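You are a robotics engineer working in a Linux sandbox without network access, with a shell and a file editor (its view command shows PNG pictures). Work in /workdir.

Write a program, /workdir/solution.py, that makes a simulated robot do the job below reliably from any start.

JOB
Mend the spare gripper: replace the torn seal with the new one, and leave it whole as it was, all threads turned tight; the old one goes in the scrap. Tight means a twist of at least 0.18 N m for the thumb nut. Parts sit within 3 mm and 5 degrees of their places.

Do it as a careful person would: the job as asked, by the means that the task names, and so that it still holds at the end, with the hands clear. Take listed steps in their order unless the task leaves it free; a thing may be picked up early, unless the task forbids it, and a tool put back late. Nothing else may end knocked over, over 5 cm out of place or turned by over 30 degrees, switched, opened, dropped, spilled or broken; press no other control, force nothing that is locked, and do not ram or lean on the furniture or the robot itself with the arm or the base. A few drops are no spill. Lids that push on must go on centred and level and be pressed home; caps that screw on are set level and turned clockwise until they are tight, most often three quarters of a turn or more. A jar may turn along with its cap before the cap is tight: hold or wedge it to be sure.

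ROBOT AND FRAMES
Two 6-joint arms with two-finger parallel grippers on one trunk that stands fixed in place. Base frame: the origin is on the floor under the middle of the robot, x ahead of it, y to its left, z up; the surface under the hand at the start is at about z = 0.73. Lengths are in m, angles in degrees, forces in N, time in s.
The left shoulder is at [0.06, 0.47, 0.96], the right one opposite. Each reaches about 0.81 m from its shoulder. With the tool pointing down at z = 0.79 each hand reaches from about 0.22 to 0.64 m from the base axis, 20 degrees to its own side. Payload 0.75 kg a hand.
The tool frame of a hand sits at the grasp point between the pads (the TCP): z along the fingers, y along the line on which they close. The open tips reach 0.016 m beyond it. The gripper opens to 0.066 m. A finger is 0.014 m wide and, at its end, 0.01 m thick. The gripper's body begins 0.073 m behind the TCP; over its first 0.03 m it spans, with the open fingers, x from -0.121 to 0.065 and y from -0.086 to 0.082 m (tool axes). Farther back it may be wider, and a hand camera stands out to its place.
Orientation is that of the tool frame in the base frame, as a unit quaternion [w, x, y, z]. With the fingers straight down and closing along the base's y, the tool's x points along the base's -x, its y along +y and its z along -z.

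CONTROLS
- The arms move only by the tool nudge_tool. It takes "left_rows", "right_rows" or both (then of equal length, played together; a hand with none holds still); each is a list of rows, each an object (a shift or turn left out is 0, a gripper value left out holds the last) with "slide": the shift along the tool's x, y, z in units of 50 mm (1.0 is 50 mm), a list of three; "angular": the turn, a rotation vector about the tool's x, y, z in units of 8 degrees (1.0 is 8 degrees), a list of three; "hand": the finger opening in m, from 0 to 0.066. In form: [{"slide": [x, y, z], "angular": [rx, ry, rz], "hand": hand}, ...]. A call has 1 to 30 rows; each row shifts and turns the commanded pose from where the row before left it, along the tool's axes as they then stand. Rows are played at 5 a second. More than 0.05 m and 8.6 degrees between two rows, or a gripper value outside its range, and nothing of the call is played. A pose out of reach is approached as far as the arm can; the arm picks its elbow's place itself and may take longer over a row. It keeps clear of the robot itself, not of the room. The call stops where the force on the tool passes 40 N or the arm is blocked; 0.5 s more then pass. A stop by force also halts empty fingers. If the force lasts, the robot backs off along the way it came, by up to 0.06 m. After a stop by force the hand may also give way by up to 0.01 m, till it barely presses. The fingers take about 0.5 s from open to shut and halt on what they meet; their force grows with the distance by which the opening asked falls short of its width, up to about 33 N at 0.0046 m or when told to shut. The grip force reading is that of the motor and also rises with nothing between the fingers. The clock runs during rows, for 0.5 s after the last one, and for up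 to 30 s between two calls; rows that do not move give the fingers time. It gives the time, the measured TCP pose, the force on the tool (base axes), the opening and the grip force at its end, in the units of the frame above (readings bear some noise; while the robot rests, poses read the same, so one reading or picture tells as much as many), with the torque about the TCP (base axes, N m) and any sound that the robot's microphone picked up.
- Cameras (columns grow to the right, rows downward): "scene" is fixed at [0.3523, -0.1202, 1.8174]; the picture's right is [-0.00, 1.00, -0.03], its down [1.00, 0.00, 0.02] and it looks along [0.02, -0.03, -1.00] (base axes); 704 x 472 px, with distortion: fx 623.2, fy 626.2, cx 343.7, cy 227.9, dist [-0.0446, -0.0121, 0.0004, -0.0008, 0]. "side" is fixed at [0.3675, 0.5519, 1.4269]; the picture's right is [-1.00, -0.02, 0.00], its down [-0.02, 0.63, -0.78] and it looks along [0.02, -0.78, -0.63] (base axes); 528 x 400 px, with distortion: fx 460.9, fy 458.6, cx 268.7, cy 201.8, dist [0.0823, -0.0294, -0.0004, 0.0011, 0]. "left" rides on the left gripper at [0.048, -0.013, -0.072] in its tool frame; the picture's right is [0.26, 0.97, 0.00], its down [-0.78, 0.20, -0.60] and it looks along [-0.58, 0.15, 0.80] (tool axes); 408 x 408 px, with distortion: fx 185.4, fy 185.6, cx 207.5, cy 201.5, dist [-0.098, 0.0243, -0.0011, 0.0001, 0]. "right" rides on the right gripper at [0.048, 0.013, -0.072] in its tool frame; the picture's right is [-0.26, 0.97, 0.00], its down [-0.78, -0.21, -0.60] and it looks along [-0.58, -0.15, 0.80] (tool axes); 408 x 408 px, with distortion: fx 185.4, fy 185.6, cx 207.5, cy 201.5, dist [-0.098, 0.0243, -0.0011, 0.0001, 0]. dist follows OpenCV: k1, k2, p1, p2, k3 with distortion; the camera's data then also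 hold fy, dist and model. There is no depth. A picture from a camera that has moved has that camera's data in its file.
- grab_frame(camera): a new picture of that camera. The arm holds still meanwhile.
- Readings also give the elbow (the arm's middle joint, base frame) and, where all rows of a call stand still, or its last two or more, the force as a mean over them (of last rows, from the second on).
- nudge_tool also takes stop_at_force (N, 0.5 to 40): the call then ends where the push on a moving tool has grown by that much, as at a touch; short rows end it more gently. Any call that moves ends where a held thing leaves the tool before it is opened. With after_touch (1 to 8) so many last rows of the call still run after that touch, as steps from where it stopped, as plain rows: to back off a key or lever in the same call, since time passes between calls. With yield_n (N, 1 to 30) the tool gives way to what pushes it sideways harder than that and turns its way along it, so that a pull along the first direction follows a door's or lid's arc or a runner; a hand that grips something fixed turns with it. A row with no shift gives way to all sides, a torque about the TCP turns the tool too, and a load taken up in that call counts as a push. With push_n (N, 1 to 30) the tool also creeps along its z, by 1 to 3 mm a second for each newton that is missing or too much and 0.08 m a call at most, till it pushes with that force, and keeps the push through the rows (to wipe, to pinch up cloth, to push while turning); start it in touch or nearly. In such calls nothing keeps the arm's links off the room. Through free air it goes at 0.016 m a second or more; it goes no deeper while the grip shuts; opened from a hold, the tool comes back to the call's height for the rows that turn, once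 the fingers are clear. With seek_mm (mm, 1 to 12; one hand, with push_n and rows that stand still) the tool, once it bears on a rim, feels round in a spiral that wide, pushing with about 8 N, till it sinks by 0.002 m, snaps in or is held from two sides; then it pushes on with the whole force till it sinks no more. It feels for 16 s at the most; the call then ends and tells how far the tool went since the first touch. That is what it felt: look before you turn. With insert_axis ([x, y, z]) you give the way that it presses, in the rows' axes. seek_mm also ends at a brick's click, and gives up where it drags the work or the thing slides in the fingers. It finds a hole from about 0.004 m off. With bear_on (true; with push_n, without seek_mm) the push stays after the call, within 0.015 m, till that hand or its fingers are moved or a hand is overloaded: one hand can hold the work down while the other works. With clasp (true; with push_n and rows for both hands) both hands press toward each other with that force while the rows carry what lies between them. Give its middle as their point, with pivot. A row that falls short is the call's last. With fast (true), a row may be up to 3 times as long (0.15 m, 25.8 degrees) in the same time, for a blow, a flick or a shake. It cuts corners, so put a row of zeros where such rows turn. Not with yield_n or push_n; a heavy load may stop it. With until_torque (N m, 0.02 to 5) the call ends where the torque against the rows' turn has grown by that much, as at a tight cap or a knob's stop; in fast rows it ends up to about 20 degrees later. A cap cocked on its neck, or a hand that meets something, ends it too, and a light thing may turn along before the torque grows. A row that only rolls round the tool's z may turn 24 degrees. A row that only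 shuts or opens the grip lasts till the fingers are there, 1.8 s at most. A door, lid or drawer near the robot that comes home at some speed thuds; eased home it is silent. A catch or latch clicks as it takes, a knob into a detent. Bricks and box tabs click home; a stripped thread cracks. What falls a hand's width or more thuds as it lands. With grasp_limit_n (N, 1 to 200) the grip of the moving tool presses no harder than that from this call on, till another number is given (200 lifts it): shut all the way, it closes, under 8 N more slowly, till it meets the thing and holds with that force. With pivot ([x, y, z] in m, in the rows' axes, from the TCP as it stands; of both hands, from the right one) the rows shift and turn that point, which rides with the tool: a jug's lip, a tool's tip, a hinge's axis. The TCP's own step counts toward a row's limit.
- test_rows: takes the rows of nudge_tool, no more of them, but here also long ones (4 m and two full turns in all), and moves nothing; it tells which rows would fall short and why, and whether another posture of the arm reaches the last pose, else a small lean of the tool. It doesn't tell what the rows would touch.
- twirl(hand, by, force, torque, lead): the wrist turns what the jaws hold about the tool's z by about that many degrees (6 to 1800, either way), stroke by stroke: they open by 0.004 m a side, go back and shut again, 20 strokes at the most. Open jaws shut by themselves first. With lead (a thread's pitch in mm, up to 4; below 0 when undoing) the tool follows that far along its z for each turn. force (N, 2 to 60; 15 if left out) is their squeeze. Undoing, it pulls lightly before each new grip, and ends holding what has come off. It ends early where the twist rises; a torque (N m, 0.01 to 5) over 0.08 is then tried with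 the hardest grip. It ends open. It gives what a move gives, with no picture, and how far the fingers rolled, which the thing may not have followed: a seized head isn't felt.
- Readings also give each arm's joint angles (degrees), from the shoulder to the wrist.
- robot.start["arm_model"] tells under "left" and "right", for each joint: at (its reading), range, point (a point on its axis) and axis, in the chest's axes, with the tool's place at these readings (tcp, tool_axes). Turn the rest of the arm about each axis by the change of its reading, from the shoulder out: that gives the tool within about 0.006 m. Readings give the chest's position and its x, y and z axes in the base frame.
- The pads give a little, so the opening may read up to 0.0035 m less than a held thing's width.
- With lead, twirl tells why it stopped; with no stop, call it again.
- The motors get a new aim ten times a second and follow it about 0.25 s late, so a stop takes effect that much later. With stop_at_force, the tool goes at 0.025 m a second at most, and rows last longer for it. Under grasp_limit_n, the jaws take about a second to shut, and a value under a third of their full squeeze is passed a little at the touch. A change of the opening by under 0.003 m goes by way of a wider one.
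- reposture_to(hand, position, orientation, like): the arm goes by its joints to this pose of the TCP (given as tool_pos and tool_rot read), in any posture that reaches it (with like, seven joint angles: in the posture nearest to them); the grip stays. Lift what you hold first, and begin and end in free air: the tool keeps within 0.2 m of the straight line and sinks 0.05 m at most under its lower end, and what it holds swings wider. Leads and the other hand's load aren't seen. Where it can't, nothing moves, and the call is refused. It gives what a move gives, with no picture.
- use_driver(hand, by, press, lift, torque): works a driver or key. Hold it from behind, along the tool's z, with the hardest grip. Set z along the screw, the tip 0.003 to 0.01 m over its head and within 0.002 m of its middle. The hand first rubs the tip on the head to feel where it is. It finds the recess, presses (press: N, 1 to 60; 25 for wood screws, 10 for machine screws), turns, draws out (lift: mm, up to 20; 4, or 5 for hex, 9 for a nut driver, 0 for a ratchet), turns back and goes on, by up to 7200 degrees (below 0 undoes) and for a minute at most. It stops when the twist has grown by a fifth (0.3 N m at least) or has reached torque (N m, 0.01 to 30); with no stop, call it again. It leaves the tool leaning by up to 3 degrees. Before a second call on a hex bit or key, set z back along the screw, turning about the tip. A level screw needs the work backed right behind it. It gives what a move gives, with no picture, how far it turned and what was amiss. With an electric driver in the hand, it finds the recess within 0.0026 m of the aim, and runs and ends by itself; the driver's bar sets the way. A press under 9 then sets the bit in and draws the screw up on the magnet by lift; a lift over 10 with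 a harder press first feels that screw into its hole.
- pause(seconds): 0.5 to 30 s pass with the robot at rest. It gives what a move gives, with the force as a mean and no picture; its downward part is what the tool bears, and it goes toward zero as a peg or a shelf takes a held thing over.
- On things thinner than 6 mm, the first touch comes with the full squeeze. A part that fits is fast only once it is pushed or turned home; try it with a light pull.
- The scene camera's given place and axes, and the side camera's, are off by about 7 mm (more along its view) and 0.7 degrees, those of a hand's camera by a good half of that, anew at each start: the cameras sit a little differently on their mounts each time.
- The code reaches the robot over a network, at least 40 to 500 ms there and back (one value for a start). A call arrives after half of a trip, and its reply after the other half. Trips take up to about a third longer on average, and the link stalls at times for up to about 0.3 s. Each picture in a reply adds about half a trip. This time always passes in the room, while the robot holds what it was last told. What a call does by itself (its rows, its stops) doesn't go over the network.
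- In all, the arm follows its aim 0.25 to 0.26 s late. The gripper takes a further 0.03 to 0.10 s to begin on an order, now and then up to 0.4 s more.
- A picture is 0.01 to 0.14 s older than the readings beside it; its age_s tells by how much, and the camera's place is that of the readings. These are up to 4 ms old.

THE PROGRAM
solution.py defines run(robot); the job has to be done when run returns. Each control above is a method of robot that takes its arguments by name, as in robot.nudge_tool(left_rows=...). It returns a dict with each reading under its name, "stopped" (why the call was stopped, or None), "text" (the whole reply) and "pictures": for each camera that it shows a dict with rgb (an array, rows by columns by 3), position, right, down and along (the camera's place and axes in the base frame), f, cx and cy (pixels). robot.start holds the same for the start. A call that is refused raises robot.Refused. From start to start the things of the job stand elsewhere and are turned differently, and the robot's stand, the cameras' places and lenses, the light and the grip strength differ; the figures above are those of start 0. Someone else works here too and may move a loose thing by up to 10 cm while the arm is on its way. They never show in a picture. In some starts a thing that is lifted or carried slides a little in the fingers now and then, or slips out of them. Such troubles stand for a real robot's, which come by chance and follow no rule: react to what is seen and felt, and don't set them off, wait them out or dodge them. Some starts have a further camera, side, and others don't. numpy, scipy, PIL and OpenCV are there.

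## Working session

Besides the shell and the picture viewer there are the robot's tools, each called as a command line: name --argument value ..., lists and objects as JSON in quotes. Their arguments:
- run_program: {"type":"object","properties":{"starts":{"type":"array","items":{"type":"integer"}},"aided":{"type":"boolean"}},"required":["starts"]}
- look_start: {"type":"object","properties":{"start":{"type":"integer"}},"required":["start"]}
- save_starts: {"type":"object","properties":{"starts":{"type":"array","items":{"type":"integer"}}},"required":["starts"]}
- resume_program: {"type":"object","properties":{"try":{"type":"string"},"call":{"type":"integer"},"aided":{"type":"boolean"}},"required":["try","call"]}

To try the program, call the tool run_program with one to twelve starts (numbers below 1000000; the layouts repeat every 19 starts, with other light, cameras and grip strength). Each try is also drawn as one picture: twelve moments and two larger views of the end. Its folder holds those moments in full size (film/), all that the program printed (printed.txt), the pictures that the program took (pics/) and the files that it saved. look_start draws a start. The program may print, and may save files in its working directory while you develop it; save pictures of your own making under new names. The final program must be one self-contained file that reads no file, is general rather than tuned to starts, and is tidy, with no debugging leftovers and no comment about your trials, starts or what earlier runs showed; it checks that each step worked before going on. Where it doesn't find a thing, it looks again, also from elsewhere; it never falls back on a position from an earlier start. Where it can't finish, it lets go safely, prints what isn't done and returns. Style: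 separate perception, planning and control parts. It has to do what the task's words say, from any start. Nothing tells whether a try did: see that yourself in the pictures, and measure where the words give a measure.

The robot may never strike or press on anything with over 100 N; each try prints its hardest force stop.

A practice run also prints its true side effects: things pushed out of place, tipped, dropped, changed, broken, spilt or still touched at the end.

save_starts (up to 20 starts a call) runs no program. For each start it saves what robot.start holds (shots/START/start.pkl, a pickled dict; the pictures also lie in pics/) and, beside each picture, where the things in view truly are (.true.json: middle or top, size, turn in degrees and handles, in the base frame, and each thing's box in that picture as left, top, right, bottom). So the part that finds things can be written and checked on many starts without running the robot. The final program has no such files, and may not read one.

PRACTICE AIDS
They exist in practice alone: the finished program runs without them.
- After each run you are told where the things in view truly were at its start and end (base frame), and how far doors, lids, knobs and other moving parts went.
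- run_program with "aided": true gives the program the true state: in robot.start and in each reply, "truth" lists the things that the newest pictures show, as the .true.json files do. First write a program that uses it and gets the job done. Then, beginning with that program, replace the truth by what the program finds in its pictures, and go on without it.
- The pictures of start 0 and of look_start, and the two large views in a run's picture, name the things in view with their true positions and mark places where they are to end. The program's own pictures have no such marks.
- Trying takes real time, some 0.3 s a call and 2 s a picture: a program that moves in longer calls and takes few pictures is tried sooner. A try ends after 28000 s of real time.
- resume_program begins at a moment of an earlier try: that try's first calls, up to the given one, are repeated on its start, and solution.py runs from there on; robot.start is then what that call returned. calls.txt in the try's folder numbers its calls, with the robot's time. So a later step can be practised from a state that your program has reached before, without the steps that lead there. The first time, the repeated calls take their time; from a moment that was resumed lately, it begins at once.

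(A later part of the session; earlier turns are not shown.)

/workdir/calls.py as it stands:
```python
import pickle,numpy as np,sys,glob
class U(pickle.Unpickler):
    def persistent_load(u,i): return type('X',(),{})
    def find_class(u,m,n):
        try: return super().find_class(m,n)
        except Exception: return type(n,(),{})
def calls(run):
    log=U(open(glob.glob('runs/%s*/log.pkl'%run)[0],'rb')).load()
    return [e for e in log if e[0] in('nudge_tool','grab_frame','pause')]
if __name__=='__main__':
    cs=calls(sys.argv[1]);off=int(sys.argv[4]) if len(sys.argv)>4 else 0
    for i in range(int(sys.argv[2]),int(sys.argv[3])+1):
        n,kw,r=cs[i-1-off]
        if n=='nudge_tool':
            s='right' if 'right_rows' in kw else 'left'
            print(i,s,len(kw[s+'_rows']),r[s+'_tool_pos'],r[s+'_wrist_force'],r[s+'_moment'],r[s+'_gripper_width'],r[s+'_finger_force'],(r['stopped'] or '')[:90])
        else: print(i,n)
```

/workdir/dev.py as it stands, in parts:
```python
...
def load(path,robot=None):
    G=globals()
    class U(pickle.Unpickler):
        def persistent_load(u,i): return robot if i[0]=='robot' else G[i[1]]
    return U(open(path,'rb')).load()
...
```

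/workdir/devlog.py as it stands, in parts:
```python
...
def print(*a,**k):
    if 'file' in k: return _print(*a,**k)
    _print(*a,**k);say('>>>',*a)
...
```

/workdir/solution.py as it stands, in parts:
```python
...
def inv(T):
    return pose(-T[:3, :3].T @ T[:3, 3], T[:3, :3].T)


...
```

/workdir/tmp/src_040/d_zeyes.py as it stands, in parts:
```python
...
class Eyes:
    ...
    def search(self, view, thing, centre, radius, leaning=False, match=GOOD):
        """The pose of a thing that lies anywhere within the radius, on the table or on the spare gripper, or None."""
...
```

```bash
cd /workdir && cat > t46.py <<'EOF'
import glob,re,sys,numpy as np
np.set_printoptions(precision=1,suppress=True,linewidth=200)
for d in sorted(glob.glob('runs/04[12]_start*')):
    L=open(d+'/dev.txt').read().split('\n');what=None;ref=None;first=False;loc=None
    for l in L:
        if 'BRING' in l: what=l.split('BRING ')[1];first=True
        m=re.search(r'locate p\d+ (cover plate|new seal) \(\S+ \S+ (\S+) .*true-bel \[([^\]]*)\]',l)
        if m and float(m[2])>100: ref=np.array(m[3].split(),float)
        m=re.search(r'locate p\d+ thumb nut \((\S+) (\S+) (\S+) .*true-bel \[([^\]]*)\]',l)
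        if m and first: loc=(m[1],m[2],m[3],np.array(m[4].split(),float))
        m=re.search(r'grip 0.0 tool \(\S+ \S+ (\S+)',l)
        if m and first: gz=float(m[1])
        m=re.search(r'hold p\d+ True \S+ \[([^|]*)\|.*true-bel \[([^\]]*)\]',l)
        if m and first and what=='thumb nut seat':
            first=False
            print(d[5:].ljust(13),'nut at',loc[:3],loc[3],'tool over nut %.1f'%(gz-float(loc[2])),'innov',np.array(m[1].split(),float),'err vs stand',np.array(m[2].split(),float)-ref)
EOF
python3 t46.py
```

```text
041_start116  nut at ('581.2', '-470.1', '-1.5') [ 0.8 -6.9  1.5] tool over nut 18.5 innov [0.1 1.1 3. ] err vs stand [ 1.8 -0.4 -0.9]
041_start116  nut at ('342.7', '-488.8', '-1.7') [ 3.3 -4.2  1.6] tool over nut 18.8 innov [-0.2  1.   2.7] err vs stand [ 1.4 -0.5 -0.4]
041_start120  nut at ('290.0', '-199.1', '-1.0') [-4.  -1.9  1. ] tool over nut 17.8 innov [0.2 0.5 2.6] err vs stand [-2.2 -1.2 -1.3]
041_start120  nut at ('289.3', '-199.1', '-1.0') [-5.3 -1.9  0.9] tool over nut 19.3 innov [0.1 1.4 2.8] err vs stand [-1.2 -0.7 -0.9]
041_start136  nut at ('341.6', '-492.4', '-2.6') [-1.6 -5.5  2.6] tool over nut 20.7 innov [0.1 0.3 5.9] err vs stand [ 0.7  0.1 -1. ]
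041_start136  nut at ('343.8', '-418.9', '-2.4') [-0.8 -5.1  2.4] tool over nut 20.8 innov [-0.   0.6  5.7] err vs stand [ 1.   0.4 -1.9]
041_start137  nut at ('294.7', '-204.4', '-2.4') [4.3 1.4 2.4] tool over nut 18.3 innov [-0.   1.2  3.6] err vs stand [-0.  -0.5 -1.8]
041_start137  nut at ('291.2', '-128.4', '-2.2') [ 2.8 -0.6  2.2] tool over nut 18.1 innov [0.1 1.3 3.2] err vs stand [-0.1  0.2 -1.8]
041_start16   nut at ('291.2', '-209.4', '-2.7') [ 2.8 -2.6  2.7] tool over nut 18.1 innov [0.4 1.2 4.2] err vs stand [ 0.4 -0.7 -2.6]
041_start16   nut at ('291.3', '-411.9', '-2.3') [-3.3 -4.1  2.3] tool over nut 18.0 innov [0.2 0.4 2.3] err vs stand [-1.   0.8 -1.1]
041_start25   nut at ('291.8', '-196.7', '-2.2') [-3.8 -3.3  2.2] tool over nut 17.3 innov [0.2 1.1 3.7] err vs stand [-1.  -0.5 -1.8]
041_start25   nut at ('284.2', '-269.9', '-1.8') [-6.2 -3.1  1.8] tool over nut 18.4 innov [0.2 1.6 3.3] err vs stand [ 0.8  0.1 -1.9]
041_start3    nut at ('342.1', '-488.4', '0.9') [-2.1 -5.7 -0.9] tool over nut 19.0 innov [-0.2  1.1  4. ] err vs stand [-0.9 -0.1 -1.3]
041_start3    nut at ('488.7', '-107.3', '0.5') [-0.7 -3.7 -0.5] tool over nut 18.9 innov [-0.2  1.3  3.7] err vs stand [-0.7 -0.1 -0.4]
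042_start116  nut at ('580.2', '-470.2', '-1.1') [ 1.8 -7.8  1.1] tool over nut 19.0 innov [-0.   1.9  3.4] err vs stand [ 1.5  0.2 -0.8]
042_start116  nut at ('331.2', '-489.3', '-1.3') [ 2.8 -3.7  1.3] tool over nut 18.5 innov [0.1 0.7 2.7] err vs stand [-0.5  0.6 -0.3]
042_start120  nut at ('293.8', '-205.8', '-1.1') [-6.8 -3.2  1.1] tool over nut 17.5 innov [-0.   1.3  2.1] err vs stand [ 0.1  2.3 -1. ]
042_start120  nut at ('293.8', '-421.4', '-0.9') [-7.8 -2.6  0.9] tool over nut 17.4 innov [0.  1.5 2.3] err vs stand [-1.8  1.7 -1. ]
042_start126  nut at ('571.3', '-499.6', '0.3') [ 3.8 -2.4 -0.3] tool over nut 18.8 innov [0.2 2.4 4.5] err vs stand [-0.1 -1.2 -1.4]
042_start126  nut at ('303.9', '-438.9', '1.0') [ 5.1 -1.1 -1. ] tool over nut 17.8 innov [-0.   0.4  3.5] err vs stand [ 0.1  0.1 -1.4]
042_start136  nut at ('343.2', '-489.8', '-2.9') [-4.2 -4.2  2.9] tool over nut 20.3 innov [-0.   0.6  5.5] err vs stand [ 0.7  0.8 -0.6]
042_start136  nut at ('344.3', '-420.0', '-2.7') [-3.3 -5.   2.7] tool over nut 22.4 innov [-0.1  0.4  4.1] err vs stand [ 0.8  0.4 -0.7]
042_start137  nut at ('293.4', '-207.2', '-2.5') [3.6 1.2 2.5] tool over nut 18.2 innov [-0.   1.2  4.1] err vs stand [ 0.   0.1 -2.1]
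042_start137  nut at ('293.4', '-207.2', '-2.5') [3.6 1.2 2.5] tool over nut 79.6 innov [-0.  -1.8 -2.3] err vs stand [-0.2  0.2  3.2]
042_start16   nut at ('292.5', '-209.2', '-2.3') [ 1.5 -4.8  2.3] tool over nut 18.6 innov [0.5 0.9 3.3] err vs stand [-0.  -0.9 -2.2]
042_start16   nut at ('291.4', '-410.0', '-1.9') [-4.4 -4.   1.9] tool over nut 18.9 innov [0.1 0.  2.2] err vs stand [-1.6  1.2 -1.6]
042_start25   nut at ('293.0', '-199.3', '-0.6') [-4.  -3.7  0.6] tool over nut 17.6 innov [0.3 1.4 2.2] err vs stand [-0.4 -0.7 -1.1]
042_start25   nut at ('283.4', '-270.7', '0.2') [-6.4 -4.3 -0.1] tool over nut 17.0 innov [0.2 1.5 2.1] err vs stand [ 1.2 -0.1 -2.2]
042_start3    nut at ('341.3', '-490.3', '0.3') [-2.3 -4.7 -0.3] tool over nut 20.6 innov [-0.2  0.5  3.9] err vs stand [-1.   1.1 -1.1]
042_start3    nut at ('346.0', '-416.7', '0.4') [-1.  -3.3 -0.4] tool over nut 20.4 innov [0.1 0.9 4. ] err vs stand [ 0.1  0.3 -1.9]
```

```bash
cd /workdir && ls runs/042_start136/pics | head -100 | tail -30; awk '$1>=245 && $1<=256' runs/042_start136/dev.txt | cut -c1-190; cat pv.py | head -40
```

```text
272_right.json
272_right.png
275_right.json
275_right.png
284_right.json
284_right.png
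286_right.json
286_right.png
294_right.json
294_right.png
300_right.json
300_right.png
302_right.json
302_right.png
373_right.json
373_right.png
375_right.json
375_right.png
385_right.json
385_right.png
392_right.json
392_right.png
401_right.json
401_right.png
407_right.json
407_right.png
409_right.json
409_right.png
468_right.json
468_right.png
 248  646   settle False 2 miss [1.1 -0.1 2.2 | -0.1 -0.2 -0.3]
 249  648   grip 0.0 tool (344.3 -489.5 17.4 yaw -151 lean 0) part  F [-0.7  0.9  2.2] w 24.8
 250  654   went right (364.0 -110.4 181.3 yaw -89 lean 0) miss [-1.94 -0.35 -0.61] F [-1.7 -1.8 -2. ]
 251  654   hold p36 True m1.00/n48 [-0.0 0.6 5.5 | 0.0 0.0 -0.0] true-bel [-0.99 -4.99  1.43] tilt 0
 251  654   stand p36 right True m0.63/n335 innov [-0.6 -0.6 0.9 | 0.4 -0.0 0.0] 0.0s
 253  659   settle True 1 miss [0.0 -0.0 0.2 | 0.1 0.5 -0.1]
 254  661   sink 7.7 tool (364.8 -111.2 151.3 yaw -90 lean 1) part (364.6 -111.9 136.6 yaw 0 tilt 1) F [-1.9 -2.7 -2.5] w 24.8
 254  661   let go (364.6 -111.9 136.6 yaw 0 tilt 1) F [-1.9 -2.7 -2.5]
 255  663   grip 34.5 tool (364.8 -111.1 151.4 yaw -90 lean 1) part  F [-1.5 -0.5 -0.4] w 34.7
"""usage: pv.py run cols size pN pN ... -> tmp/m.png with overlays of what was fitted"""
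from dev import *
d=sys.argv[1];cols=int(sys.argv[2]);size=int(sys.argv[3])
log=load_run(d)
files=[list(r['pictures'].values())[0]['file'] for n,k,r in log if n=='grab_frame']
KIND={'finger':FINGER,'thumb nut':NUT,'cover plate':PLATE,'torn seal':TORN_SEAL,'new seal':NEW_SEAL,'scrap tray':TRAY}
ims=[]
for p in sys.argv[4:]:
    zoom=p.endswith('z');p=int(p.rstrip('z'));pic=load_pic(files[p-1]);items=[]
    for name,kw,r in log:
        if name in('locate','search','hold') and kw['pic']==p:
            T=kw['T'] if kw['T'] is not None else kw.get('prior')
            if T is not None: items.append((KIND[kw['name']].shape,inv(kw['mount'] if name=='hold' else kw['camera'])@T,()))
    im=overlay(pic,items,size=size,box=None if zoom else (0,0,408,408)) if items else cv2.resize(pic.rgb[:,:,::-1],(size,size))
    im=np.pad(im[:size,:size],((0,max(0,size-im.shape[0])),(0,max(0,size-im.shape[1])),(0,0))).copy()
    cv2.putText(im,'p%d'%p,(5,20),0,.7,(0,255,255),2);ims.append(im)
while len(ims)%cols: ims.append(ims[0]*0)
cv2.imwrite('tmp/m.png',np.vstack([np.hstack(ims[i:i+cols]) for i in range(0,len(ims),cols)]))
```

```bash
cd /workdir && python3 pv.py runs/042_start136 2 700 35 36 && cp tmp/m.png tmp/m1.png; python3 - <<'EOF'
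import cv2
a=cv2.imread('/workdir/runs/042_start136/pics/284_right.png');print(a.shape)
EOF
```

```text
(408, 408, 3)
```

View /workdir/tmp/m1.png

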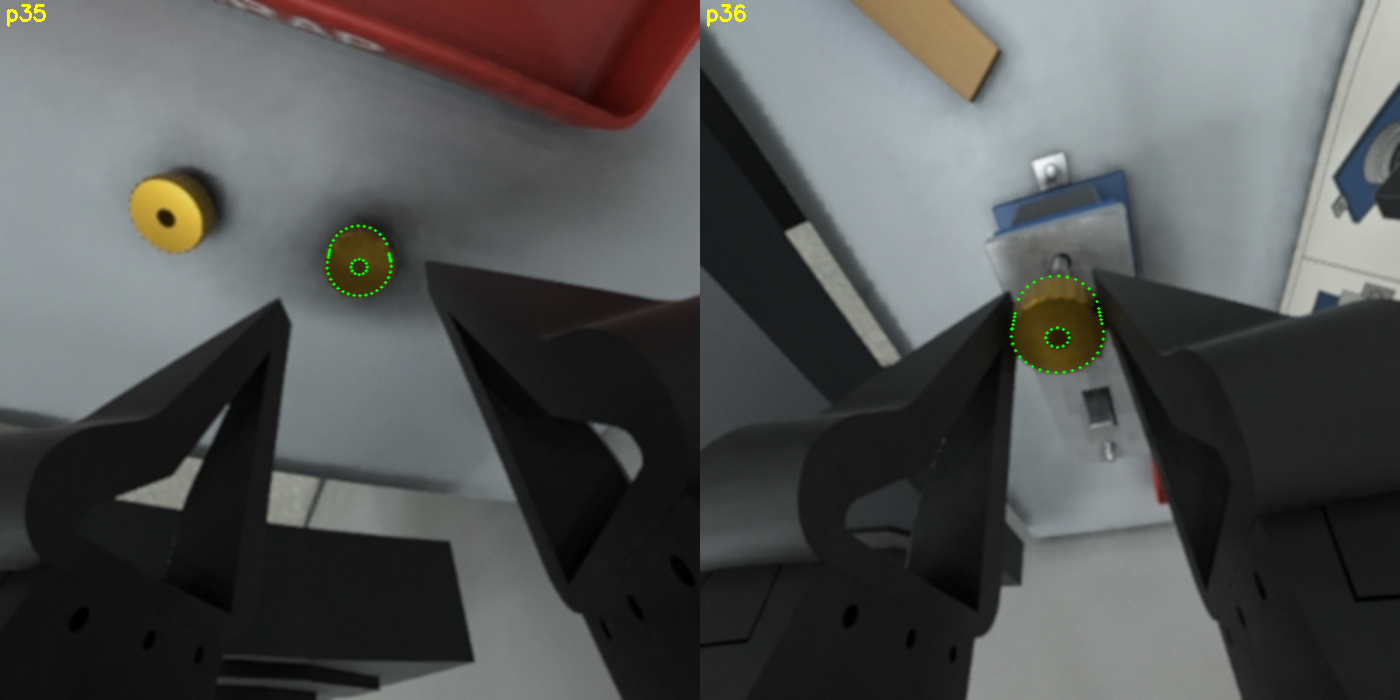

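```bash
cd /workdir && cat > t47.py <<'EOF'
import glob,re,sys,numpy as np
np.set_printoptions(precision=1,suppress=True,linewidth=200)
for d in sorted(glob.glob('runs/039_start*')+glob.glob('runs/04[1-9]_start*')):
    try: L=open(d+'/dev.txt').read().split('\n')
    except Exception: continue
    what=None;seq=[];out=[]
    for l in L:
        if 'BRING' in l: what=l.split('BRING ')[1]
        if what!=sys.argv[1]: continue
        m=re.search(r'plan \w+ final .* to \(\S+ \S+ (\S+)',l)
        if m: seat=float(m[1])
        m=re.search(r'(sink|stir) \S+ tool .* part \(\S+ \S+ (\S+)',l)
        if m: seq.append('%.1f'%(float(m[2])-seat))
        if 'let go' in l and seq: out.append(' '.join(seq));seq=[]
    print(d[5:].ljust(13),' | '.join(out),'| FAIL '+' '.join(seq) if seq else '')
EOF
python3 t47.py "thumb nut seat"; python3 t47.py "finger seat"
```

```text
039_start112  7.4 7.3 7.2 3.3 3.0 | 4.6 4.4 4.2 3.2 3.1 2.8 3.4 3.1 2.5 
039_start113  5.7 1.7 | 5.5 2.0 
039_start114  1.8 | 1.7 
039_start115  7.2 7.1 1.8 | 7.4 7.1 6.9 3.0 
039_start116  7.1 1.9 | 1.9 
039_start117  3.5 3.3 2.8 | 7.5 7.3 6.5 3.5 3.0 
039_start118  6.3 2.8 | 7.5 7.4 7.5 7.8 7.6 7.6 7.7 2.7 2.3 
039_start119  2.9 | 6.9 6.9 6.6 7.4 7.3 7.0 7.3 7.1 6.9 | 6.1 2.6 
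039_start120  2.4 | 6.6 6.6 6.4 6.9 7.1 6.7 6.9 6.7 1.9 
039_start121  5.5 1.8 | 5.2 1.3 
039_start122  5.9 0.8 | 5.7 5.8 0.7 
039_start123  6.1 1.3 | 6.9 6.8 1.6 
041_start107   
041_start116  7.5 7.5 7.4 4.6 2.6 | 4.7 1.0 
041_start120  5.2 2.6 | 2.5 
041_start136  2.7 | 7.3 2.9 
041_start137  5.2 2.5 | 6.3 2.4 
041_start16   3.1 | 6.7 6.7 6.7 7.5 7.4 7.3 7.5 7.2 2.0 
041_start25   3.1 | 7.3 7.4 7.2 7.2 2.2 
041_start3    2.7 | 6.2 2.3 
042_start116  5.4 1.7 | 1.0 
042_start120  6.4 6.2 6.3 1.7 | 6.5 6.4 6.4 7.1 1.5 
042_start126  5.8 2.2 | 2.1 
042_start136  2.3 | 6.3 6.0 5.9 6.5 6.2 6.1 1.9 
042_start137  3.6 3.5 3.4 4.0 3.9 3.7 5.1 5.1 5.3 | 5.1 2.1 
042_start16   3.2 3.0 | 4.4 2.5 
042_start25   3.3 | 5.4 1.7 
042_start3    3.3 1.1 | 2.4 
039_start112  14.3 | 15.6 9.7 
039_start113  14.6 10.4 | 14.9 9.3 
039_start114  15.0 12.1 | 17.1 12.0 
039_start115  15.7 9.4 | 16.5 11.6 
039_start116  14.4 11.1 | 12.6 
039_start117  15.1 10.0 | 17.3 17.3 17.4 17.7 17.6 17.5 12.9 
039_start118  15.4 11.5 | 15.2 10.8 
039_start119  15.4 10.7 | 15.5 10.7 
039_start120  16.3 11.3 | 15.7 10.8 
039_start121  15.2 13.5 | 12.3 
039_start122  14.5 | 12.5 
039_start123  14.8 10.0 | 12.5 
041_start107   
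041_start116  14.1 | 16.1 15.9 16.1 13.1 
041_start120  17.3 14.5 12.4 | 16.8 16.6 10.2 
041_start136  11.6 | 17.4 17.3 17.2 17.5 17.3 17.4 17.6 17.6 17.4 | 17.6 17.4 17.3 17.7 17.6 17.6 17.7 17.6 17.6 | 17.7 17.5 17.6 17.8 17.8 17.7 17.9 17.8 17.6 | 17.8 17.6 17.5 17.9 17.6 17.7 17.7 10.6 
041_start137  16.6 16.4 16.2 13.2 | 17.3 17.1 17.2 17.4 11.0 
041_start16   11.3 | 16.1 16.2 10.1 
041_start25   11.8 | 16.4 16.3 8.6 
041_start3    16.2 12.5 | 15.1 10.5 
042_start116  14.2 | 13.6 
042_start120  15.2 10.8 | 12.4 
042_start126  12.9 | 13.5 
042_start136  12.9 | 17.3 17.3 17.4 13.0 
042_start137  15.2 11.0 | 17.0 17.1 17.1 16.0 10.0 
042_start16   14.1 | 16.0 15.7 15.7 15.7 15.8 15.6 15.8 15.7 10.7 
042_start25   11.4 | 13.6 
042_start3    13.4 | 11.7 
```

```bash
cd /workdir && cat x_res.py; cat x_monkey.py; awk '$1>=196 && $1<=262' runs/041_start107/dev.txt | cut -c1-175 | head -70; grep -n "nudge\|grab" runs/041_start107/calls.txt | sed -n '195,215p' | cut -c1-100
```

```text
def main(robot):
    def tw(r): 
        R=reading_pose(r,'right');return '%.3f'%(-R[:3,2]@r['right_moment'])
    z={'slide':[0,0,0]}
    for k in range(4): say('still',tw(robot.nudge_tool(right_rows=[z])),tw(robot.nudge_tool(right_rows=[z]*6)))
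    for k in range(30):
        r=robot.nudge_tool(right_rows=[{'angular':[0,0,.5]},z,z,z,z]);say('q5 %.1f'%r['right_joint angles'][6],tw(r),r['right_gripper_width'],r['right_wrist_force'])
    say(r['text'])

import random as _random
RATE={'thumb nut':.022,'finger':.003,'cover plate':.008,'new seal':.008,'torn seal':.008}
_send=Arm.send
_rng=_random.Random()
def _send_drop(s,rows,**o):
    if s.held and len(rows)>3 and DROPS[0]<4:
        for k in range(1,len(rows)-2):
            if _rng.random()<RATE[s.held.thing.name]:
                held=s.held
                stopped=_send(s,rows[:k-1],**o) if k>30 else None
                if stopped: return stopped
                s.held=None;DROPS[0]+=1
                stopped=_send(s,[*rows[k-1 if k>30 else 0:k],(rows[k][0],min(OPEN,s.width+.008)),*rows[k+1:k+2]])
                s.held=held
                if stopped: return stopped
                at=s.tool@held.T;vv=s.tool[:3,:3]@rows[k][0][:3]/.2
                _send(s,[(np.zeros(6),None)]*4)
                ROBOT.grab_frame(camera='scene')
                name=_TRUE.get(held.thing.name,held.thing.name)
                say('  !! MONKEY dropped',held.thing.name,'at',fp(at),'v',vv,'now',[(np.round(np.array(t['centre'])*1e3-(0,0,730)).tolist(),t.get('tilt')) for t in ROBOT.truth if t['name']==name and 'centre' in t])
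                raise Slipped(f"the {held.thing.name} slipped out of the jaws")
    return _send(s,rows,**o)
DROPS=[0]
Arm.send=_send_drop
 196  470   hold p24 True m0.88/n324 [-0.2 -0.6 0.9 | -0.0 -0.5 -0.4] true-bel [7.36 2.27 1.09] tilt 0
 196  470   stand p24 right False  innov [0.0 0.0 0.0 | 0.0 0.0 0.0] 0.0s
 198  474   settle True 1 miss [-0.6 -0.3 0.7 | -0.4 -0.0 0.3]
 199  476   sink 8.1 tool (358.3 -112.0 163.1 yaw -90 lean 1) part (358.0 -132.4 146.1 yaw -0 tilt 1) F [-2.  -2.3 -1.3] w 53.2
 200  482   stir 3.4 tool (358.3 -111.8 158.9 yaw -90 lean 1) part (357.9 -132.4 142.1 yaw -0 tilt 1) F [ 1.1  1.6 -2.6] w 53.2
 203  486   settle True 3 miss [-0.7 0.1 0.5 | -0.0 -0.1 0.0]
 204  488   sink 7.9 tool (357.4 -112.3 155.0 yaw -90 lean 1) part (357.0 -132.7 138.0 yaw -0 tilt 0) F [-0.9 -1.1 -1.7] w 53.2
 205  491   let go (358.1 -132.3 111.5 yaw -1 tilt 0) F [-1.   0.1  3.8]
 206  493   grip 64.0 tool (359.3 -111.0 128.6 yaw -90 lean 0) part  F [1.3 2.3 0.2] w 63.8
 208  495   stand p25 right True m0.92/n431 innov [-0.2 0.1 0.0 | -0.1 -0.1 0.0] 0.1s
 208  495   locate p25 new seal (358.5 -131.9 111.3 yaw -0 tilt 0) m0.91/n301 [0.2 0.1 0.4 | 0.0 0.0 0.0] true-bel [6.49 2.95 0.7 ] tilt 0
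 208  495 CHECKPOINT 07
 208  495 BRING cover plate seat
 208  495  plan right final cost 0.12 from (302.4 -317.3 -1.1 yaw -0 tilt 0) tool (302.4 -317.3 15.4 yaw -90 lean 0) to (358.3 -132.0 120.9 yaw -0 tilt 0) tool (358.3 -132.0 1
 209  500   went right (301.5 -321.0 55.2 yaw -90 lean 0) miss [-0.82 -3.67  1.25] F [-1.9 -0.8 -0.7]
 210  500   search p26 scrap tray () None m0.90/n20 m0.89/n18 m0.50/n18  0.1s
 210  500   locate p26 cover plate None m0.11/n327 expected (302.4 -317.3 0.1 yaw -0 tilt 0) true-bel [-58.37  56.31  -0.61] tilt 0
 210  500 >>> trying again: the cover plate is not where it was
 211  505   went right (302.5 -315.0 199.2 yaw 0 lean 1) miss [0.18 2.29 0.23] F [0.3 0.  0.4]
 212  505   search p27 cover plate (False,) (237.5 -262.5 -1.5 yaw -4 tilt 0) m1.00/n327 m0.44/n336 m0.43/n340 true-bel [6.48 1.51 1.01] tilt 0 0.7s
 212  505  plan NONE 0.0s
 212  505  push right jaws (237.5 -262.5 -1.5 yaw -4 tilt 0) (243.5 -367.1 18.9 yaw -0 lean 20) (243.5 -328.1 18.9 yaw -0 lean 20) 3.0s
 213  512   went right (257.8 -367.7 60.1 yaw 0 lean 20) miss [-1.07 -0.6  -1.08] F [-2.3 -1.4  0.5]
 214  512   locate p28 cover plate (238.2 -263.1 -0.1 yaw -5 tilt 0) m1.00/n240 [0.7 -0.5 1.5 | 0.0 0.0 -0.2] true-bel [ 5.81  2.09 -0.45] tilt 0
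 216  517   ! stopped in row 8 (right hand): the force on the tool passed its limit at 43 N (the readings are from after the stop); the commanded pose is now the measured one 
 216  517 >>> trying again: the cover plate cannot be pushed that way
 219  525   went right (237.8 -222.4 200.7 yaw 0 lean 1) miss [-0.41  1.66  1.76] F [ 0.2  0.2 -1.6]
 220  525   search p29 cover plate (True,) (237.5 -261.4 -2.6 yaw 177 tilt 0) m0.99/n340 m0.99/n340 m0.99/n340 true-bel [7.48 4.35 2.13] tilt 0 5.7s
 220  525  plan NONE 0.0s
 220  525  push right jaws (237.5 -261.4 -2.6 yaw 177 tilt 0) (293.0 -351.0 18.4 yaw 30 lean 10) (273.5 -317.2 18.4 yaw 30 lean 10) 3.6s
 221  538   went right (299.9 -344.5 63.1 yaw 30 lean 10) miss [0.07 2.56 0.41] F [ 2.4  1.1 -0.8]
 222  538   locate p30 cover plate (238.7 -258.7 0.3 yaw 177 tilt 0) m1.00/n280 [-1.1 -2.7 3.0 | 0.0 0.0 -0.1] true-bel [ 6.26  1.7  -0.83] tilt 0
 226  553   went right (358.3 -134.5 268.8 yaw 0 lean 0) miss [-0.   -2.45 -0.16] F [0.  0.4 0.4]
 227  553   search p31 cover plate (True,) (234.4 -255.3 -2.6 yaw -5 tilt 0) m0.98/n339 m0.98/n339 m0.98/n339 true-bel [7.57 1.28 2.14] tilt 0 5.9s
 227  553  plan NONE 0.0s
 227  553  push right jaws (234.4 -255.3 -2.6 yaw -5 tilt 0) (268.0 -357.6 18.9 yaw 15 lean 20) (257.9 -319.9 18.9 yaw 15 lean 20) 2.7s
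 228  566   went right (283.8 -350.0 60.8 yaw 15 lean 20) miss [ 0.97  3.66 -0.35] F [ 1.5  1.2 -0.7]
 229  566   locate p32 cover plate (236.1 -256.4 1.1 yaw -5 tilt 2) m1.00/n270 [1.7 -0.9 3.8 | -0.5 -2.0 -0.4] true-bel [ 6.1   2.31 -1.64] tilt 0
 233  580   went right (224.4 -219.9 200.5 yaw 0 lean 0) miss [ 1.37 -1.19  1.5 ] F [-0.1  0.9  0.4]
 234  580   search p33 cover plate (True,) (226.9 -230.5 -2.9 yaw -6 tilt 0) m0.98/n340 m0.98/n340 m0.98/n340 true-bel [6.08 4.54 2.37] tilt 0 7.0s
 234  580  plan NONE 0.0s
 234  580  push right rake (226.9 -230.5 -2.9 yaw -6 tilt 0) (240.5 -133.6 80.5 yaw -90 lean 10) (240.5 -172.6 80.5 yaw -90 lean 10) 2.4s
 235  595   went right (469.7 -214.6 125.1 yaw 121 lean 0) miss [-0.54  0.09  1.62] F [-3.  -1.4 -0.2]
 236  595   search p34 scrap tray () None   0.0s
 236  595   locate p34 finger (471.0 -220.0 -1.1 yaw -149 tilt 0) m0.71/n136 [2.0 -2.1 0.0 | 0.0 0.0 -0.0] true-bel [5.71 0.76 0.8 ] tilt 0
 239  601   grip 0.0 tool (468.1 -213.8 77.3 yaw 120 lean 0) part  F [3.9 1.3 0.1] w 18.8
 241  610   went right (247.8 -134.0 124.6 yaw -90 lean 10) miss [-0.45 -0.39 -0.25] F [-1.4 -3.6 -0.1]
 242  610   locate p35 cover plate (227.0 -230.6 -2.7 yaw -6 tilt 0) m0.79/n119 [0.1 -0.0 0.2 | 0.0 0.0 -0.4] true-bel [6.02 4.58 2.19] tilt 0
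 242  610   hold p35 True m0.80/n115 [-0.4 -0.7 1.2 | -0.3 0.3 -0.7] true-bel [6.92 5.22 1.76] tilt 10
 247  629   went right (470.9 -215.8 91.3 yaw 121 lean 0) miss [ 0.37 -0.6   1.25] F [-4.7 -3.2 -0.5]
 249  633   let go (477.1 -219.5 0.1 yaw -150 tilt 1) F [-4.6 -2.1  4.4]
 250  635   grip 29.5 tool (473.5 -213.7 77.1 yaw 121 lean 1) part  F [-0.5  0.3  1.4] w 29.8
 252  638   locate p36 finger (477.8 -222.2 -1.1 yaw -149 tilt 0) m0.66/n157 [0.4 2.7 -1.2 | 0.0 0.0 0.9] true-bel [5.   1.99 0.8 ] tilt 0
 253  643   went right (280.1 -365.0 197.1 yaw -0 lean 0) miss [-1.88 -0.12 -1.82] F [-2.9 -0.4 -1.8]
 254  643   search p37 cover plate (True,) (229.9 -249.6 -2.4 yaw 177 tilt 0) m0.99/n323 m0.99/n323 m0.99/n323 true-bel [6.11 0.57 1.87] tilt 0 7.8s
 254  643  plan NONE 0.0s
 254  643  push right jaws (229.9 -249.6 -2.4 yaw 177 tilt 0) (232.9 -353.7 18.7 yaw -0 lean 32) (232.9 -314.7 18.7 yaw -0 lean 32) 2.4s
 255  657   went right (259.5 -351.9 56.3 yaw -0 lean 32) miss [ 2.75  1.71 -0.62] F [0.8 0.9 0. ]
 256  657   locate p38 cover plate (230.8 -250.7 1.1 yaw 177 tilt 2) m1.00/n253 [-0.9 1.1 3.5 | 0.6 2.1 -0.2] true-bel [ 5.39  1.62 -1.63] tilt 0
 260  671   went right (220.8 -309.2 198.2 yaw 0 lean 0) miss [-2.16 -2.3  -0.71] F [1.5 0.8 0.4]
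 261  671   search p39 cover plate (True,) (227.0 -223.0 -2.7 yaw -2 tilt 3) m0.99/n340 m0.99/n340 m0.99/n340 true-bel [5.83 3.95 2.23] tilt 0 6.9s
 261  671  plan NONE 0.0s
 261  671  push right rake (227.0 -223.0 -2.7 yaw -2 tilt 3) (240.7 -318.7 80.5 yaw 90 lean 10) (240.7 -279.7 80.5 yaw 90 lean 10) 2.4s
 262  686   went right (472.9 -216.1 123.6 yaw 121 lean 0) miss [-1.19  0.17  0.15] F [-4.3 -1.9 -0.4]
195:195 469.8 s nudge_tool
196:196 470.0 s grab_frame
197:197 472.6 s nudge_tool
198:198 474.1 s nudge_tool
199:199 476.1 s nudge_tool
200:200 481.9 s nudge_tool
201:201 483.4 s nudge_tool
202:202 484.8 s nudge_tool
203:203 486.3 s nudge_tool
204:204 488.3 s nudge_tool
205:205 491.4 s nudge_tool
206:206 492.7 s nudge_tool
207:207 495.3 s nudge_tool
208:208 495.5 s grab_frame
209:209 499.6 s nudge_tool
210:210 499.8 s grab_frame
211:211 504.6 s nudge_tool
212:212 504.7 s grab_frame
213:213 511.6 s nudge_tool
214:214 511.7 s grab_frame
215:215 515.4 s nudge_tool
```

```bash
cd /workdir && cat > t48.py <<'EOF'
import glob,re,sys,numpy as np
from calls import U
np.set_printoptions(precision=1,suppress=True,linewidth=200)
res={}
for d in sorted(glob.glob('runs/039_start*')+glob.glob('runs/04[1-9]_start*')):
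    try: L=open(d+'/dev.txt').read().split('\n');log=U(open(d+'/log.pkl','rb')).load()
    except Exception: continue
    stands={kw['pic']:kw['stand'] for n,kw,r in log if n=='stand'}
    what=None;seq=[];out=[];pic=None
    for l in L:
        if 'BRING' in l: what=l.split('BRING ')[1]
        if what!=sys.argv[1]: continue
        m=re.search(r'stand p(\d+)',l)
        if m: pic=int(m[1])
        m=re.search(r'(sink|stir) \S+ tool \(\S+ \S+ \S+ yaw (\S+) .* part \((\S+) (\S+) (\S+) yaw (\S+)',l)
        if m: seq.append(np.array([m[3],m[4],m[5],m[6],m[2]],float))
        if 'let go' in l and seq:
            S=stands[pic];off={'finger seat':.024,'thumb nut seat':.063}.get(what,0)
            end=np.sign(seq[-1][1]-S[1,3]*1e3);seat=(S@[0,end*off,0,1])[:2]*1e3
            e=seq[-1][:2]-seat;out.append('%+d n%2d first %s last %s yaw %4.0f tool %4.0f'%(end,len(seq),seq[0][:2]-seat,e,seq[-1][3],seq[-1][4]));res.setdefault(end,[]).append(e);seq=[]
    print(d[5:].ljust(13),' | '.join(o.ljust(62) for o in out))
for k,v in res.items(): print(k,np.mean(v,0),np.std(v,0))
EOF
python3 t48.py "finger seat"; python3 t48.py "thumb nut seat"
```

```text
039_start112  +1 n 1 first [-0.3  0. ] last [-0.3  0. ] yaw   -1 tool   91   | -1 n 2 first [ 1.1 -0.3] last [ 0.  -0.9] yaw  179 tool  -90  
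039_start113  +1 n 2 first [0.1 0.3] last [0.1 0.4] yaw    0 tool   92       | -1 n 2 first [-0.1 -0.4] last [-1.1 -0.7] yaw -179 tool  -89  
039_start114  +1 n 2 first [-0.3  0.8] last [-0.4  1.6] yaw    1 tool   92   | -1 n 2 first [1.2 0.6] last [-0.5  0.1] yaw -179 tool  -89    
039_start115  +1 n 2 first [-0.1  0.9] last [-1.7 -0.2] yaw   -0 tool   91   | -1 n 2 first [1.2 0.7] last [ 0.2 -1.2] yaw  180 tool  -90    
039_start116  +1 n 2 first [-0.3 -0.3] last [-0.9  0.7] yaw    1 tool   91   | -1 n 1 first [-1.1 -1.6] last [-1.1 -1.6] yaw -179 tool  -89  
039_start117  +1 n 2 first [0.5 0.1] last [-0.9 -1.2] yaw   -0 tool   91     | -1 n 7 first [1.  1.5] last [ 0.4 -1.6] yaw -180 tool  -89    
039_start118  +1 n 2 first [0.7 0.1] last [-1.8  0.4] yaw   -0 tool   90     | -1 n 2 first [ 0.2 -0.4] last [-0.9 -1.7] yaw -180 tool  -90  
039_start119  +1 n 2 first [ 0.  -0.3] last [-0.2 -0.2] yaw    1 tool   92   | -1 n 2 first [ 0.5 -1. ] last [-0.7 -1.9] yaw -179 tool  -89  
039_start120  +1 n 2 first [ 1.2 -0.1] last [-1.  -0.3] yaw    1 tool   91   | -1 n 2 first [ 0.5 -0.6] last [ 0.2 -1.4] yaw  180 tool  -89  
039_start121  +1 n 2 first [-0.  -0.1] last [1.1 0.9] yaw    0 tool   92     | -1 n 1 first [-1.  -0.5] last [-1.  -0.5] yaw -179 tool  -89  
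039_start122  +1 n 1 first [-1.1 -1.1] last [-1.1 -1.1] yaw    0 tool   92   | -1 n 1 first [-0.1 -0.9] last [-0.1 -0.9] yaw -180 tool  -89  
039_start123  +1 n 2 first [ 0.9 -0.5] last [-0.5 -0.6] yaw    0 tool   91   | -1 n 1 first [-0.4 -1.6] last [-0.4 -1.6] yaw -180 tool  -89  
041_start107  
041_start116  +1 n 1 first [-1.   0.2] last [-1.   0.2] yaw    1 tool   92   | -1 n 4 first [-0.8  0.6] last [-0.9 -1.9] yaw -179 tool  -89  
041_start120  +1 n 3 first [1.  0.3] last [-0.3  0. ] yaw   -0 tool   92     | -1 n 3 first [0.1 0.2] last [ 0.3 -1.6] yaw  180 tool  -90    
041_start136  +1 n 1 first [-1.2  0.7] last [-1.2  0.7] yaw    0 tool   92   | -1 n 9 first [-0.3 -0.9] last [2.6 2.1] yaw  180 tool  -89     | -1 n 9 first [ 0.3 -0.7] last [2.4 1.9] yaw -180 tool  -89     | -1 n 9 first [-0.5 -0.5] last [1.4 1.8] yaw  180 tool  -89     | -1 n 8 first [0.9 0.9] last [-1.9 -2.7] yaw  179 tool  -90    
041_start137  +1 n 4 first [1.4 1.6] last [-1.3 -0.2] yaw    0 tool   92     | -1 n 5 first [1.1 1.7] last [-0.3 -1.6] yaw  180 tool  -89    
041_start16   +1 n 1 first [-1.8  0.4] last [-1.8  0.4] yaw    1 tool   92   | -1 n 3 first [0.2 0.9] last [ 0.4 -1.6] yaw -179 tool  -89    
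041_start25   +1 n 1 first [-1.8 -0.7] last [-1.8 -0.7] yaw    0 tool   91   | -1 n 3 first [-0.5  0.3] last [-0.7 -2. ] yaw -179 tool  -89  
041_start3    +1 n 2 first [-0.8 -1. ] last [0.8 0.5] yaw   -0 tool   91     | -1 n 2 first [-0.2 -0.2] last [-0.3 -1.3] yaw  180 tool  -90  
042_start116  +1 n 1 first [ 0.1 -0.1] last [ 0.1 -0.1] yaw    1 tool   91   | -1 n 1 first [-1.3 -2. ] last [-1.3 -2. ] yaw -179 tool  -88  
042_start120  +1 n 2 first [ 0.6 -0.1] last [-1.  -0.3] yaw    0 tool   91   | -1 n 1 first [-0.1 -2.4] last [-0.1 -2.4] yaw  180 tool  -89  
042_start126  +1 n 1 first [-0.1  0.8] last [-0.1  0.8] yaw   -0 tool   91   | -1 n 1 first [-0.7 -0.9] last [-0.7 -0.9] yaw  180 tool  -90  
042_start136  +1 n 1 first [-0.8  1.6] last [-0.8  1.6] yaw    1 tool   93   | -1 n 4 first [0.7 0.9] last [-1.2 -1.7] yaw -180 tool  -88    
042_start137  +1 n 2 first [-1.1 -0.1] last [-0.6  0.1] yaw    0 tool   91   | -1 n 5 first [-0.2  0.4] last [ 0.2 -1.5] yaw -180 tool  -89  
042_start16   +1 n 1 first [-1.  -0.5] last [-1.  -0.5] yaw    2 tool   92   | -1 n 9 first [1.4 1. ] last [ 0.6 -1.2] yaw -179 tool  -88    
042_start25   +1 n 1 first [-0.7 -0.7] last [-0.7 -0.7] yaw    1 tool   91   | -1 n 1 first [-0.4 -1.2] last [-0.4 -1.2] yaw -180 tool  -89  
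042_start3    +1 n 1 first [1.1 0.6] last [1.1 0.6] yaw   -0 tool   91       | -1 n 1 first [-0.1 -0.8] last [-0.1 -0.8] yaw  180 tool  -89  
1.0 [-0.6  0.1] [0.8 0.7]
-1.0 [-0.2 -1.1] [1.  1.1]
039_start112  +1 n 5 first [2.4 0.5] last [-0.6  0.1] yaw   44 tool  -46     | -1 n 9 first [ 0.8 -0.9] last [ 1.  -1.3] yaw -136 tool  134  
039_start113  +1 n 2 first [-0.4  0.8] last [-1.4  0.4] yaw   46 tool  -44   | -1 n 2 first [ 0.2 -0.1] last [0.4 0.9] yaw -120 tool  150    
039_start114  +1 n 1 first [-0.8  1.5] last [-0.8  1.5] yaw    1 tool  -89   | -1 n 1 first [-0.4  0.4] last [-0.4  0.4] yaw -149 tool  121  
039_start115  +1 n 3 first [1.8 2.1] last [-1.9 -1.5] yaw -179 tool   91     | -1 n 4 first [1.8 0.2] last [-2.   0.4] yaw  165 tool   75    
039_start116  +1 n 2 first [0.6 0.6] last [-1.1 -1. ] yaw   46 tool  -44     | -1 n 1 first [-0.5 -0.2] last [-0.5 -0.2] yaw -179 tool   91  
039_start117  +1 n 3 first [ 1.  -0.2] last [1.1 0.2] yaw   -0 tool  -90     | -1 n 5 first [1.3 1. ] last [-0.5 -0.3] yaw   91 tool    1    
039_start118  +1 n 2 first [0.5 0.5] last [-0.2 -0.3] yaw   -0 tool  -90     | -1 n 9 first [1.1 0.6] last [-1.8  0.9] yaw   46 tool  -44    
039_start119  +1 n 1 first [-0.3 -0.6] last [-0.3 -0.6] yaw    1 tool  -89   | -1 n 9 first [-0.   0.1] last [1.8 1.6] yaw -149 tool  121     | -1 n 2 first [-0.7 -0.3] last [-1.2 -0.9] yaw   46 tool  -44  
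039_start120  +1 n 1 first [-0.3  0.2] last [-0.3  0.2] yaw   45 tool  -45   | -1 n 9 first [ 1.4 -0.4] last [-1.2 -2.5] yaw -150 tool  120  
039_start121  +1 n 2 first [0.3 0.5] last [-0.4  0.1] yaw   46 tool  -44     | -1 n 2 first [0.3 0.2] last [0.3 1.3] yaw -120 tool  150      
039_start122  +1 n 2 first [0.7 0.3] last [-0.9 -2.2] yaw  134 tool   44     | -1 n 3 first [-0.1 -0.2] last [-0.8 -2.5] yaw -151 tool  119  
039_start123  +1 n 2 first [-0.4  0.8] last [-1.2 -0.5] yaw   60 tool  -30   | -1 n 3 first [1.6 0.6] last [-0.2 -2.3] yaw -166 tool  104    
041_start107  
041_start116  +1 n 5 first [1.3 0.7] last [-1.3 -0.8] yaw   46 tool  -44     | -1 n 2 first [ 0.1 -0.3] last [-1.  -0.5] yaw -119 tool  151  
041_start120  +1 n 2 first [0.  0.1] last [0.5 0.1] yaw    0 tool  -90       | -1 n 1 first [0.  0.1] last [0.  0.1] yaw   30 tool  -60      
041_start136  +1 n 1 first [-1.3 -0.8] last [-1.3 -0.8] yaw   -0 tool  -90   | -1 n 2 first [ 0.7 -0.2] last [-0.4 -1. ] yaw  -90 tool  180  
041_start137  +1 n 2 first [-1.2 -0.9] last [-1.1 -0.6] yaw   60 tool  -30   | -1 n 2 first [-0.6 -0.2] last [-1.4 -0.3] yaw  166 tool   76  
041_start16   +1 n 1 first [-0.1 -0.3] last [-0.1 -0.3] yaw    1 tool  -89   | -1 n 9 first [1.2 0.8] last [-1.4 -1.7] yaw -149 tool  121    
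041_start25   +1 n 1 first [-0.2  0.1] last [-0.2  0.1] yaw    1 tool  -89   | -1 n 5 first [0.9 0.5] last [-2.3 -0.3] yaw   90 tool    0    
041_start3    +1 n 1 first [ 0.9 -0.7] last [ 0.9 -0.7] yaw -165 tool  105   | -1 n 2 first [ 0.5 -0.2] last [0.9 1.7] yaw -120 tool  150    
042_start116  +1 n 2 first [-0.5 -0.3] last [-1.3 -1.1] yaw   46 tool  -44   | -1 n 1 first [-1.1 -1.2] last [-1.1 -1.2] yaw  -89 tool -179  
042_start120  +1 n 4 first [1.1 0.3] last [-1.1 -1.4] yaw -180 tool   90     | -1 n 5 first [1.4 0.5] last [-1.1 -1.8] yaw -150 tool  120    
042_start126  +1 n 2 first [-0.3  0.2] last [-0.   0.5] yaw    0 tool  -90   | -1 n 1 first [ 0.2 -0.9] last [ 0.2 -0.9] yaw -165 tool  105  
042_start136  +1 n 1 first [-1.2 -0.8] last [-1.2 -0.8] yaw    0 tool  -90   | -1 n 7 first [1.  0.9] last [-2.3  0. ] yaw -119 tool  151    
042_start137  +1 n 9 first [ 0.3 -0.7] last [0.3 0.3] yaw   60 tool  -30     | -1 n 2 first [-0.3 -0.3] last [-0.7 -0.4] yaw   90 tool    0  
042_start16   +1 n 2 first [-0.2 -0.1] last [-0.2 -0. ] yaw    2 tool  -88   | -1 n 2 first [-1.5 -0.6] last [-1.3 -0.3] yaw -163 tool  107  
042_start25   +1 n 1 first [ 0.2 -0.2] last [ 0.2 -0.2] yaw    1 tool  -89   | -1 n 2 first [-0.3 -0. ] last [-1.  -0.4] yaw   91 tool    1  
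042_start3    +1 n 2 first [ 0.6 -0.4] last [ 1.1 -0.2] yaw -165 tool  105   | -1 n 1 first [ 0.5 -0.1] last [ 0.5 -0.1] yaw  -90 tool  180  
1.0 [-0.5 -0.3] [0.8 0.7]
-1.0 [-0.6 -0.4] [1.  1.1]
```

```bash
cd /workdir && python3 t48.py "cover plate seat" | tail -32 | cut -c1-90; python3 t48.py "new seal seat" | tail -3 | cut -c1-90; cat > t49.py <<'EOF'
import glob,re,sys,numpy as np
from calls import U
import solution as S
np.set_printoptions(precision=2,suppress=True,linewidth=200)
res={}
for d in sorted(glob.glob('runs/039_start*')+glob.glob('runs/04[1-9]_start*')):
    try: log=U(open(d+'/log.pkl','rb')).load()
    except Exception: continue
    st=None
    for n,kw,r in log:
        if n=='stand': st=kw['stand']
        if n=='locate' and kw['name']=='finger' and kw['T'] is not None:
            p=(np.linalg.inv(st)@kw['T'])[:3,3]*1e3
            if p[2]>120: res.setdefault(np.sign(p[1]),[]).append(p)
for k,v in res.items(): print(k,len(v),np.mean(v,0),np.std(v,0))
EOF
python3 t49.py
```

```text
039_start112  -1 n 3 first [-0.7 -0.1] last [-0.2 -0.3] yaw   -1 tool   89  
039_start113  +1 n 3 first [-0.6 -1.5] last [-1.   0.3] yaw    1 tool  -89  
039_start114  -1 n 4 first [-0.2 -0.3] last [-1.1 -0.6] yaw    1 tool  -90  
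039_start115  +1 n 2 first [-1.1 -0.9] last [0.6 0.5] yaw   -0 tool   90    
039_start116  -1 n 3 first [ 0.1 -0.3] last [-0.8 -0.5] yaw    1 tool  -89  
039_start117  -1 n 4 first [-0.5 -0.7] last [ 0.7 -1.1] yaw   -0 tool  -90  
039_start118  -1 n 3 first [-0.3  0.5] last [-1.3 -0.9] yaw   -0 tool  -90  
039_start119  -1 n 2 first [-0.3 -1.2] last [-0.3 -1.5] yaw    1 tool  -89  
039_start120  -1 n 2 first [-0.3  0.1] last [-0.3 -0.3] yaw    1 tool   91  
039_start121  -1 n 3 first [-0.3 -0.7] last [-0.7 -0.7] yaw    0 tool  -90  
039_start122  -1 n 3 first [-0.6 -0.1] last [-0.1 -0.8] yaw   -0 tool   90  
039_start123  -1 n 2 first [ 0.1 -1.4] last [ 0.  -1.5] yaw    0 tool   90  
041_start107  
041_start116  -1 n 3 first [-1.  -0.9] last [-1.2 -0.5] yaw    1 tool  -89  
041_start120  -1 n 3 first [-0.5 -0.3] last [-0.7 -0.8] yaw    0 tool  -89  
041_start136  -1 n 7 first [-1.  -1.3] last [-0.4 -0.6] yaw    0 tool  -90  
041_start137  -1 n 3 first [0.5 0.4] last [ 0.2 -0.3] yaw    0 tool   90    
041_start16   -1 n 8 first [-0.3 -0. ] last [-0.2 -0.7] yaw    1 tool  -88  
041_start25   -1 n 3 first [0.7 0.3] last [-0.7 -0.5] yaw    1 tool  -90    
041_start3    -1 n 2 first [-0.  -0.8] last [ 0.1 -0.5] yaw   -0 tool   90  
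042_start116  -1 n 2 first [-0.7 -0.8] last [-0.8 -0.1] yaw    1 tool  -89  
042_start120  -1 n 2 first [-0.2 -0.3] last [-0.7 -1.5] yaw    0 tool   90  
042_start126  -1 n 2 first [0.2 0.4] last [-1.1 -0.9] yaw   -0 tool  -90    
042_start136  -1 n10 first [-0.9  0.3] last [-1.3 -1.1] yaw    0 tool  -90  
042_start137  -1 n 4 first [ 0.6 -0.1] last [-0.1 -0.6] yaw    0 tool   91  
042_start16   -1 n 2 first [-0.5 -1.2] last [-1.6 -1.1] yaw    1 tool  -88  
042_start25   -1 n 3 first [-0.4  0.6] last [-0.9 -1.3] yaw    1 tool  -89  
042_start3    +1 n 2 first [0.8 1.2] last [-0.   0.4] yaw  180 tool   90    
-1.0 [-0.6 -0.8] [0.5 0.4]
1.0 [-0.1  0.4] [0.7 0.1]
042_start3    -1 n 3 first [-0.5 -0.6] last [ 0.7 -0.1] yaw   -0 tool   90  
-1.0 [-0.6 -0.8] [0.5 0.5]
1.0 [0.6 0. ] [0. 0.]
1.0 27 [ -0.28  24.18 132.  ] [0.24 0.17 0.  ]
-1.0 27 [ -0.27 -24.47 132.  ] [0.25 0.17 0.  ]
```

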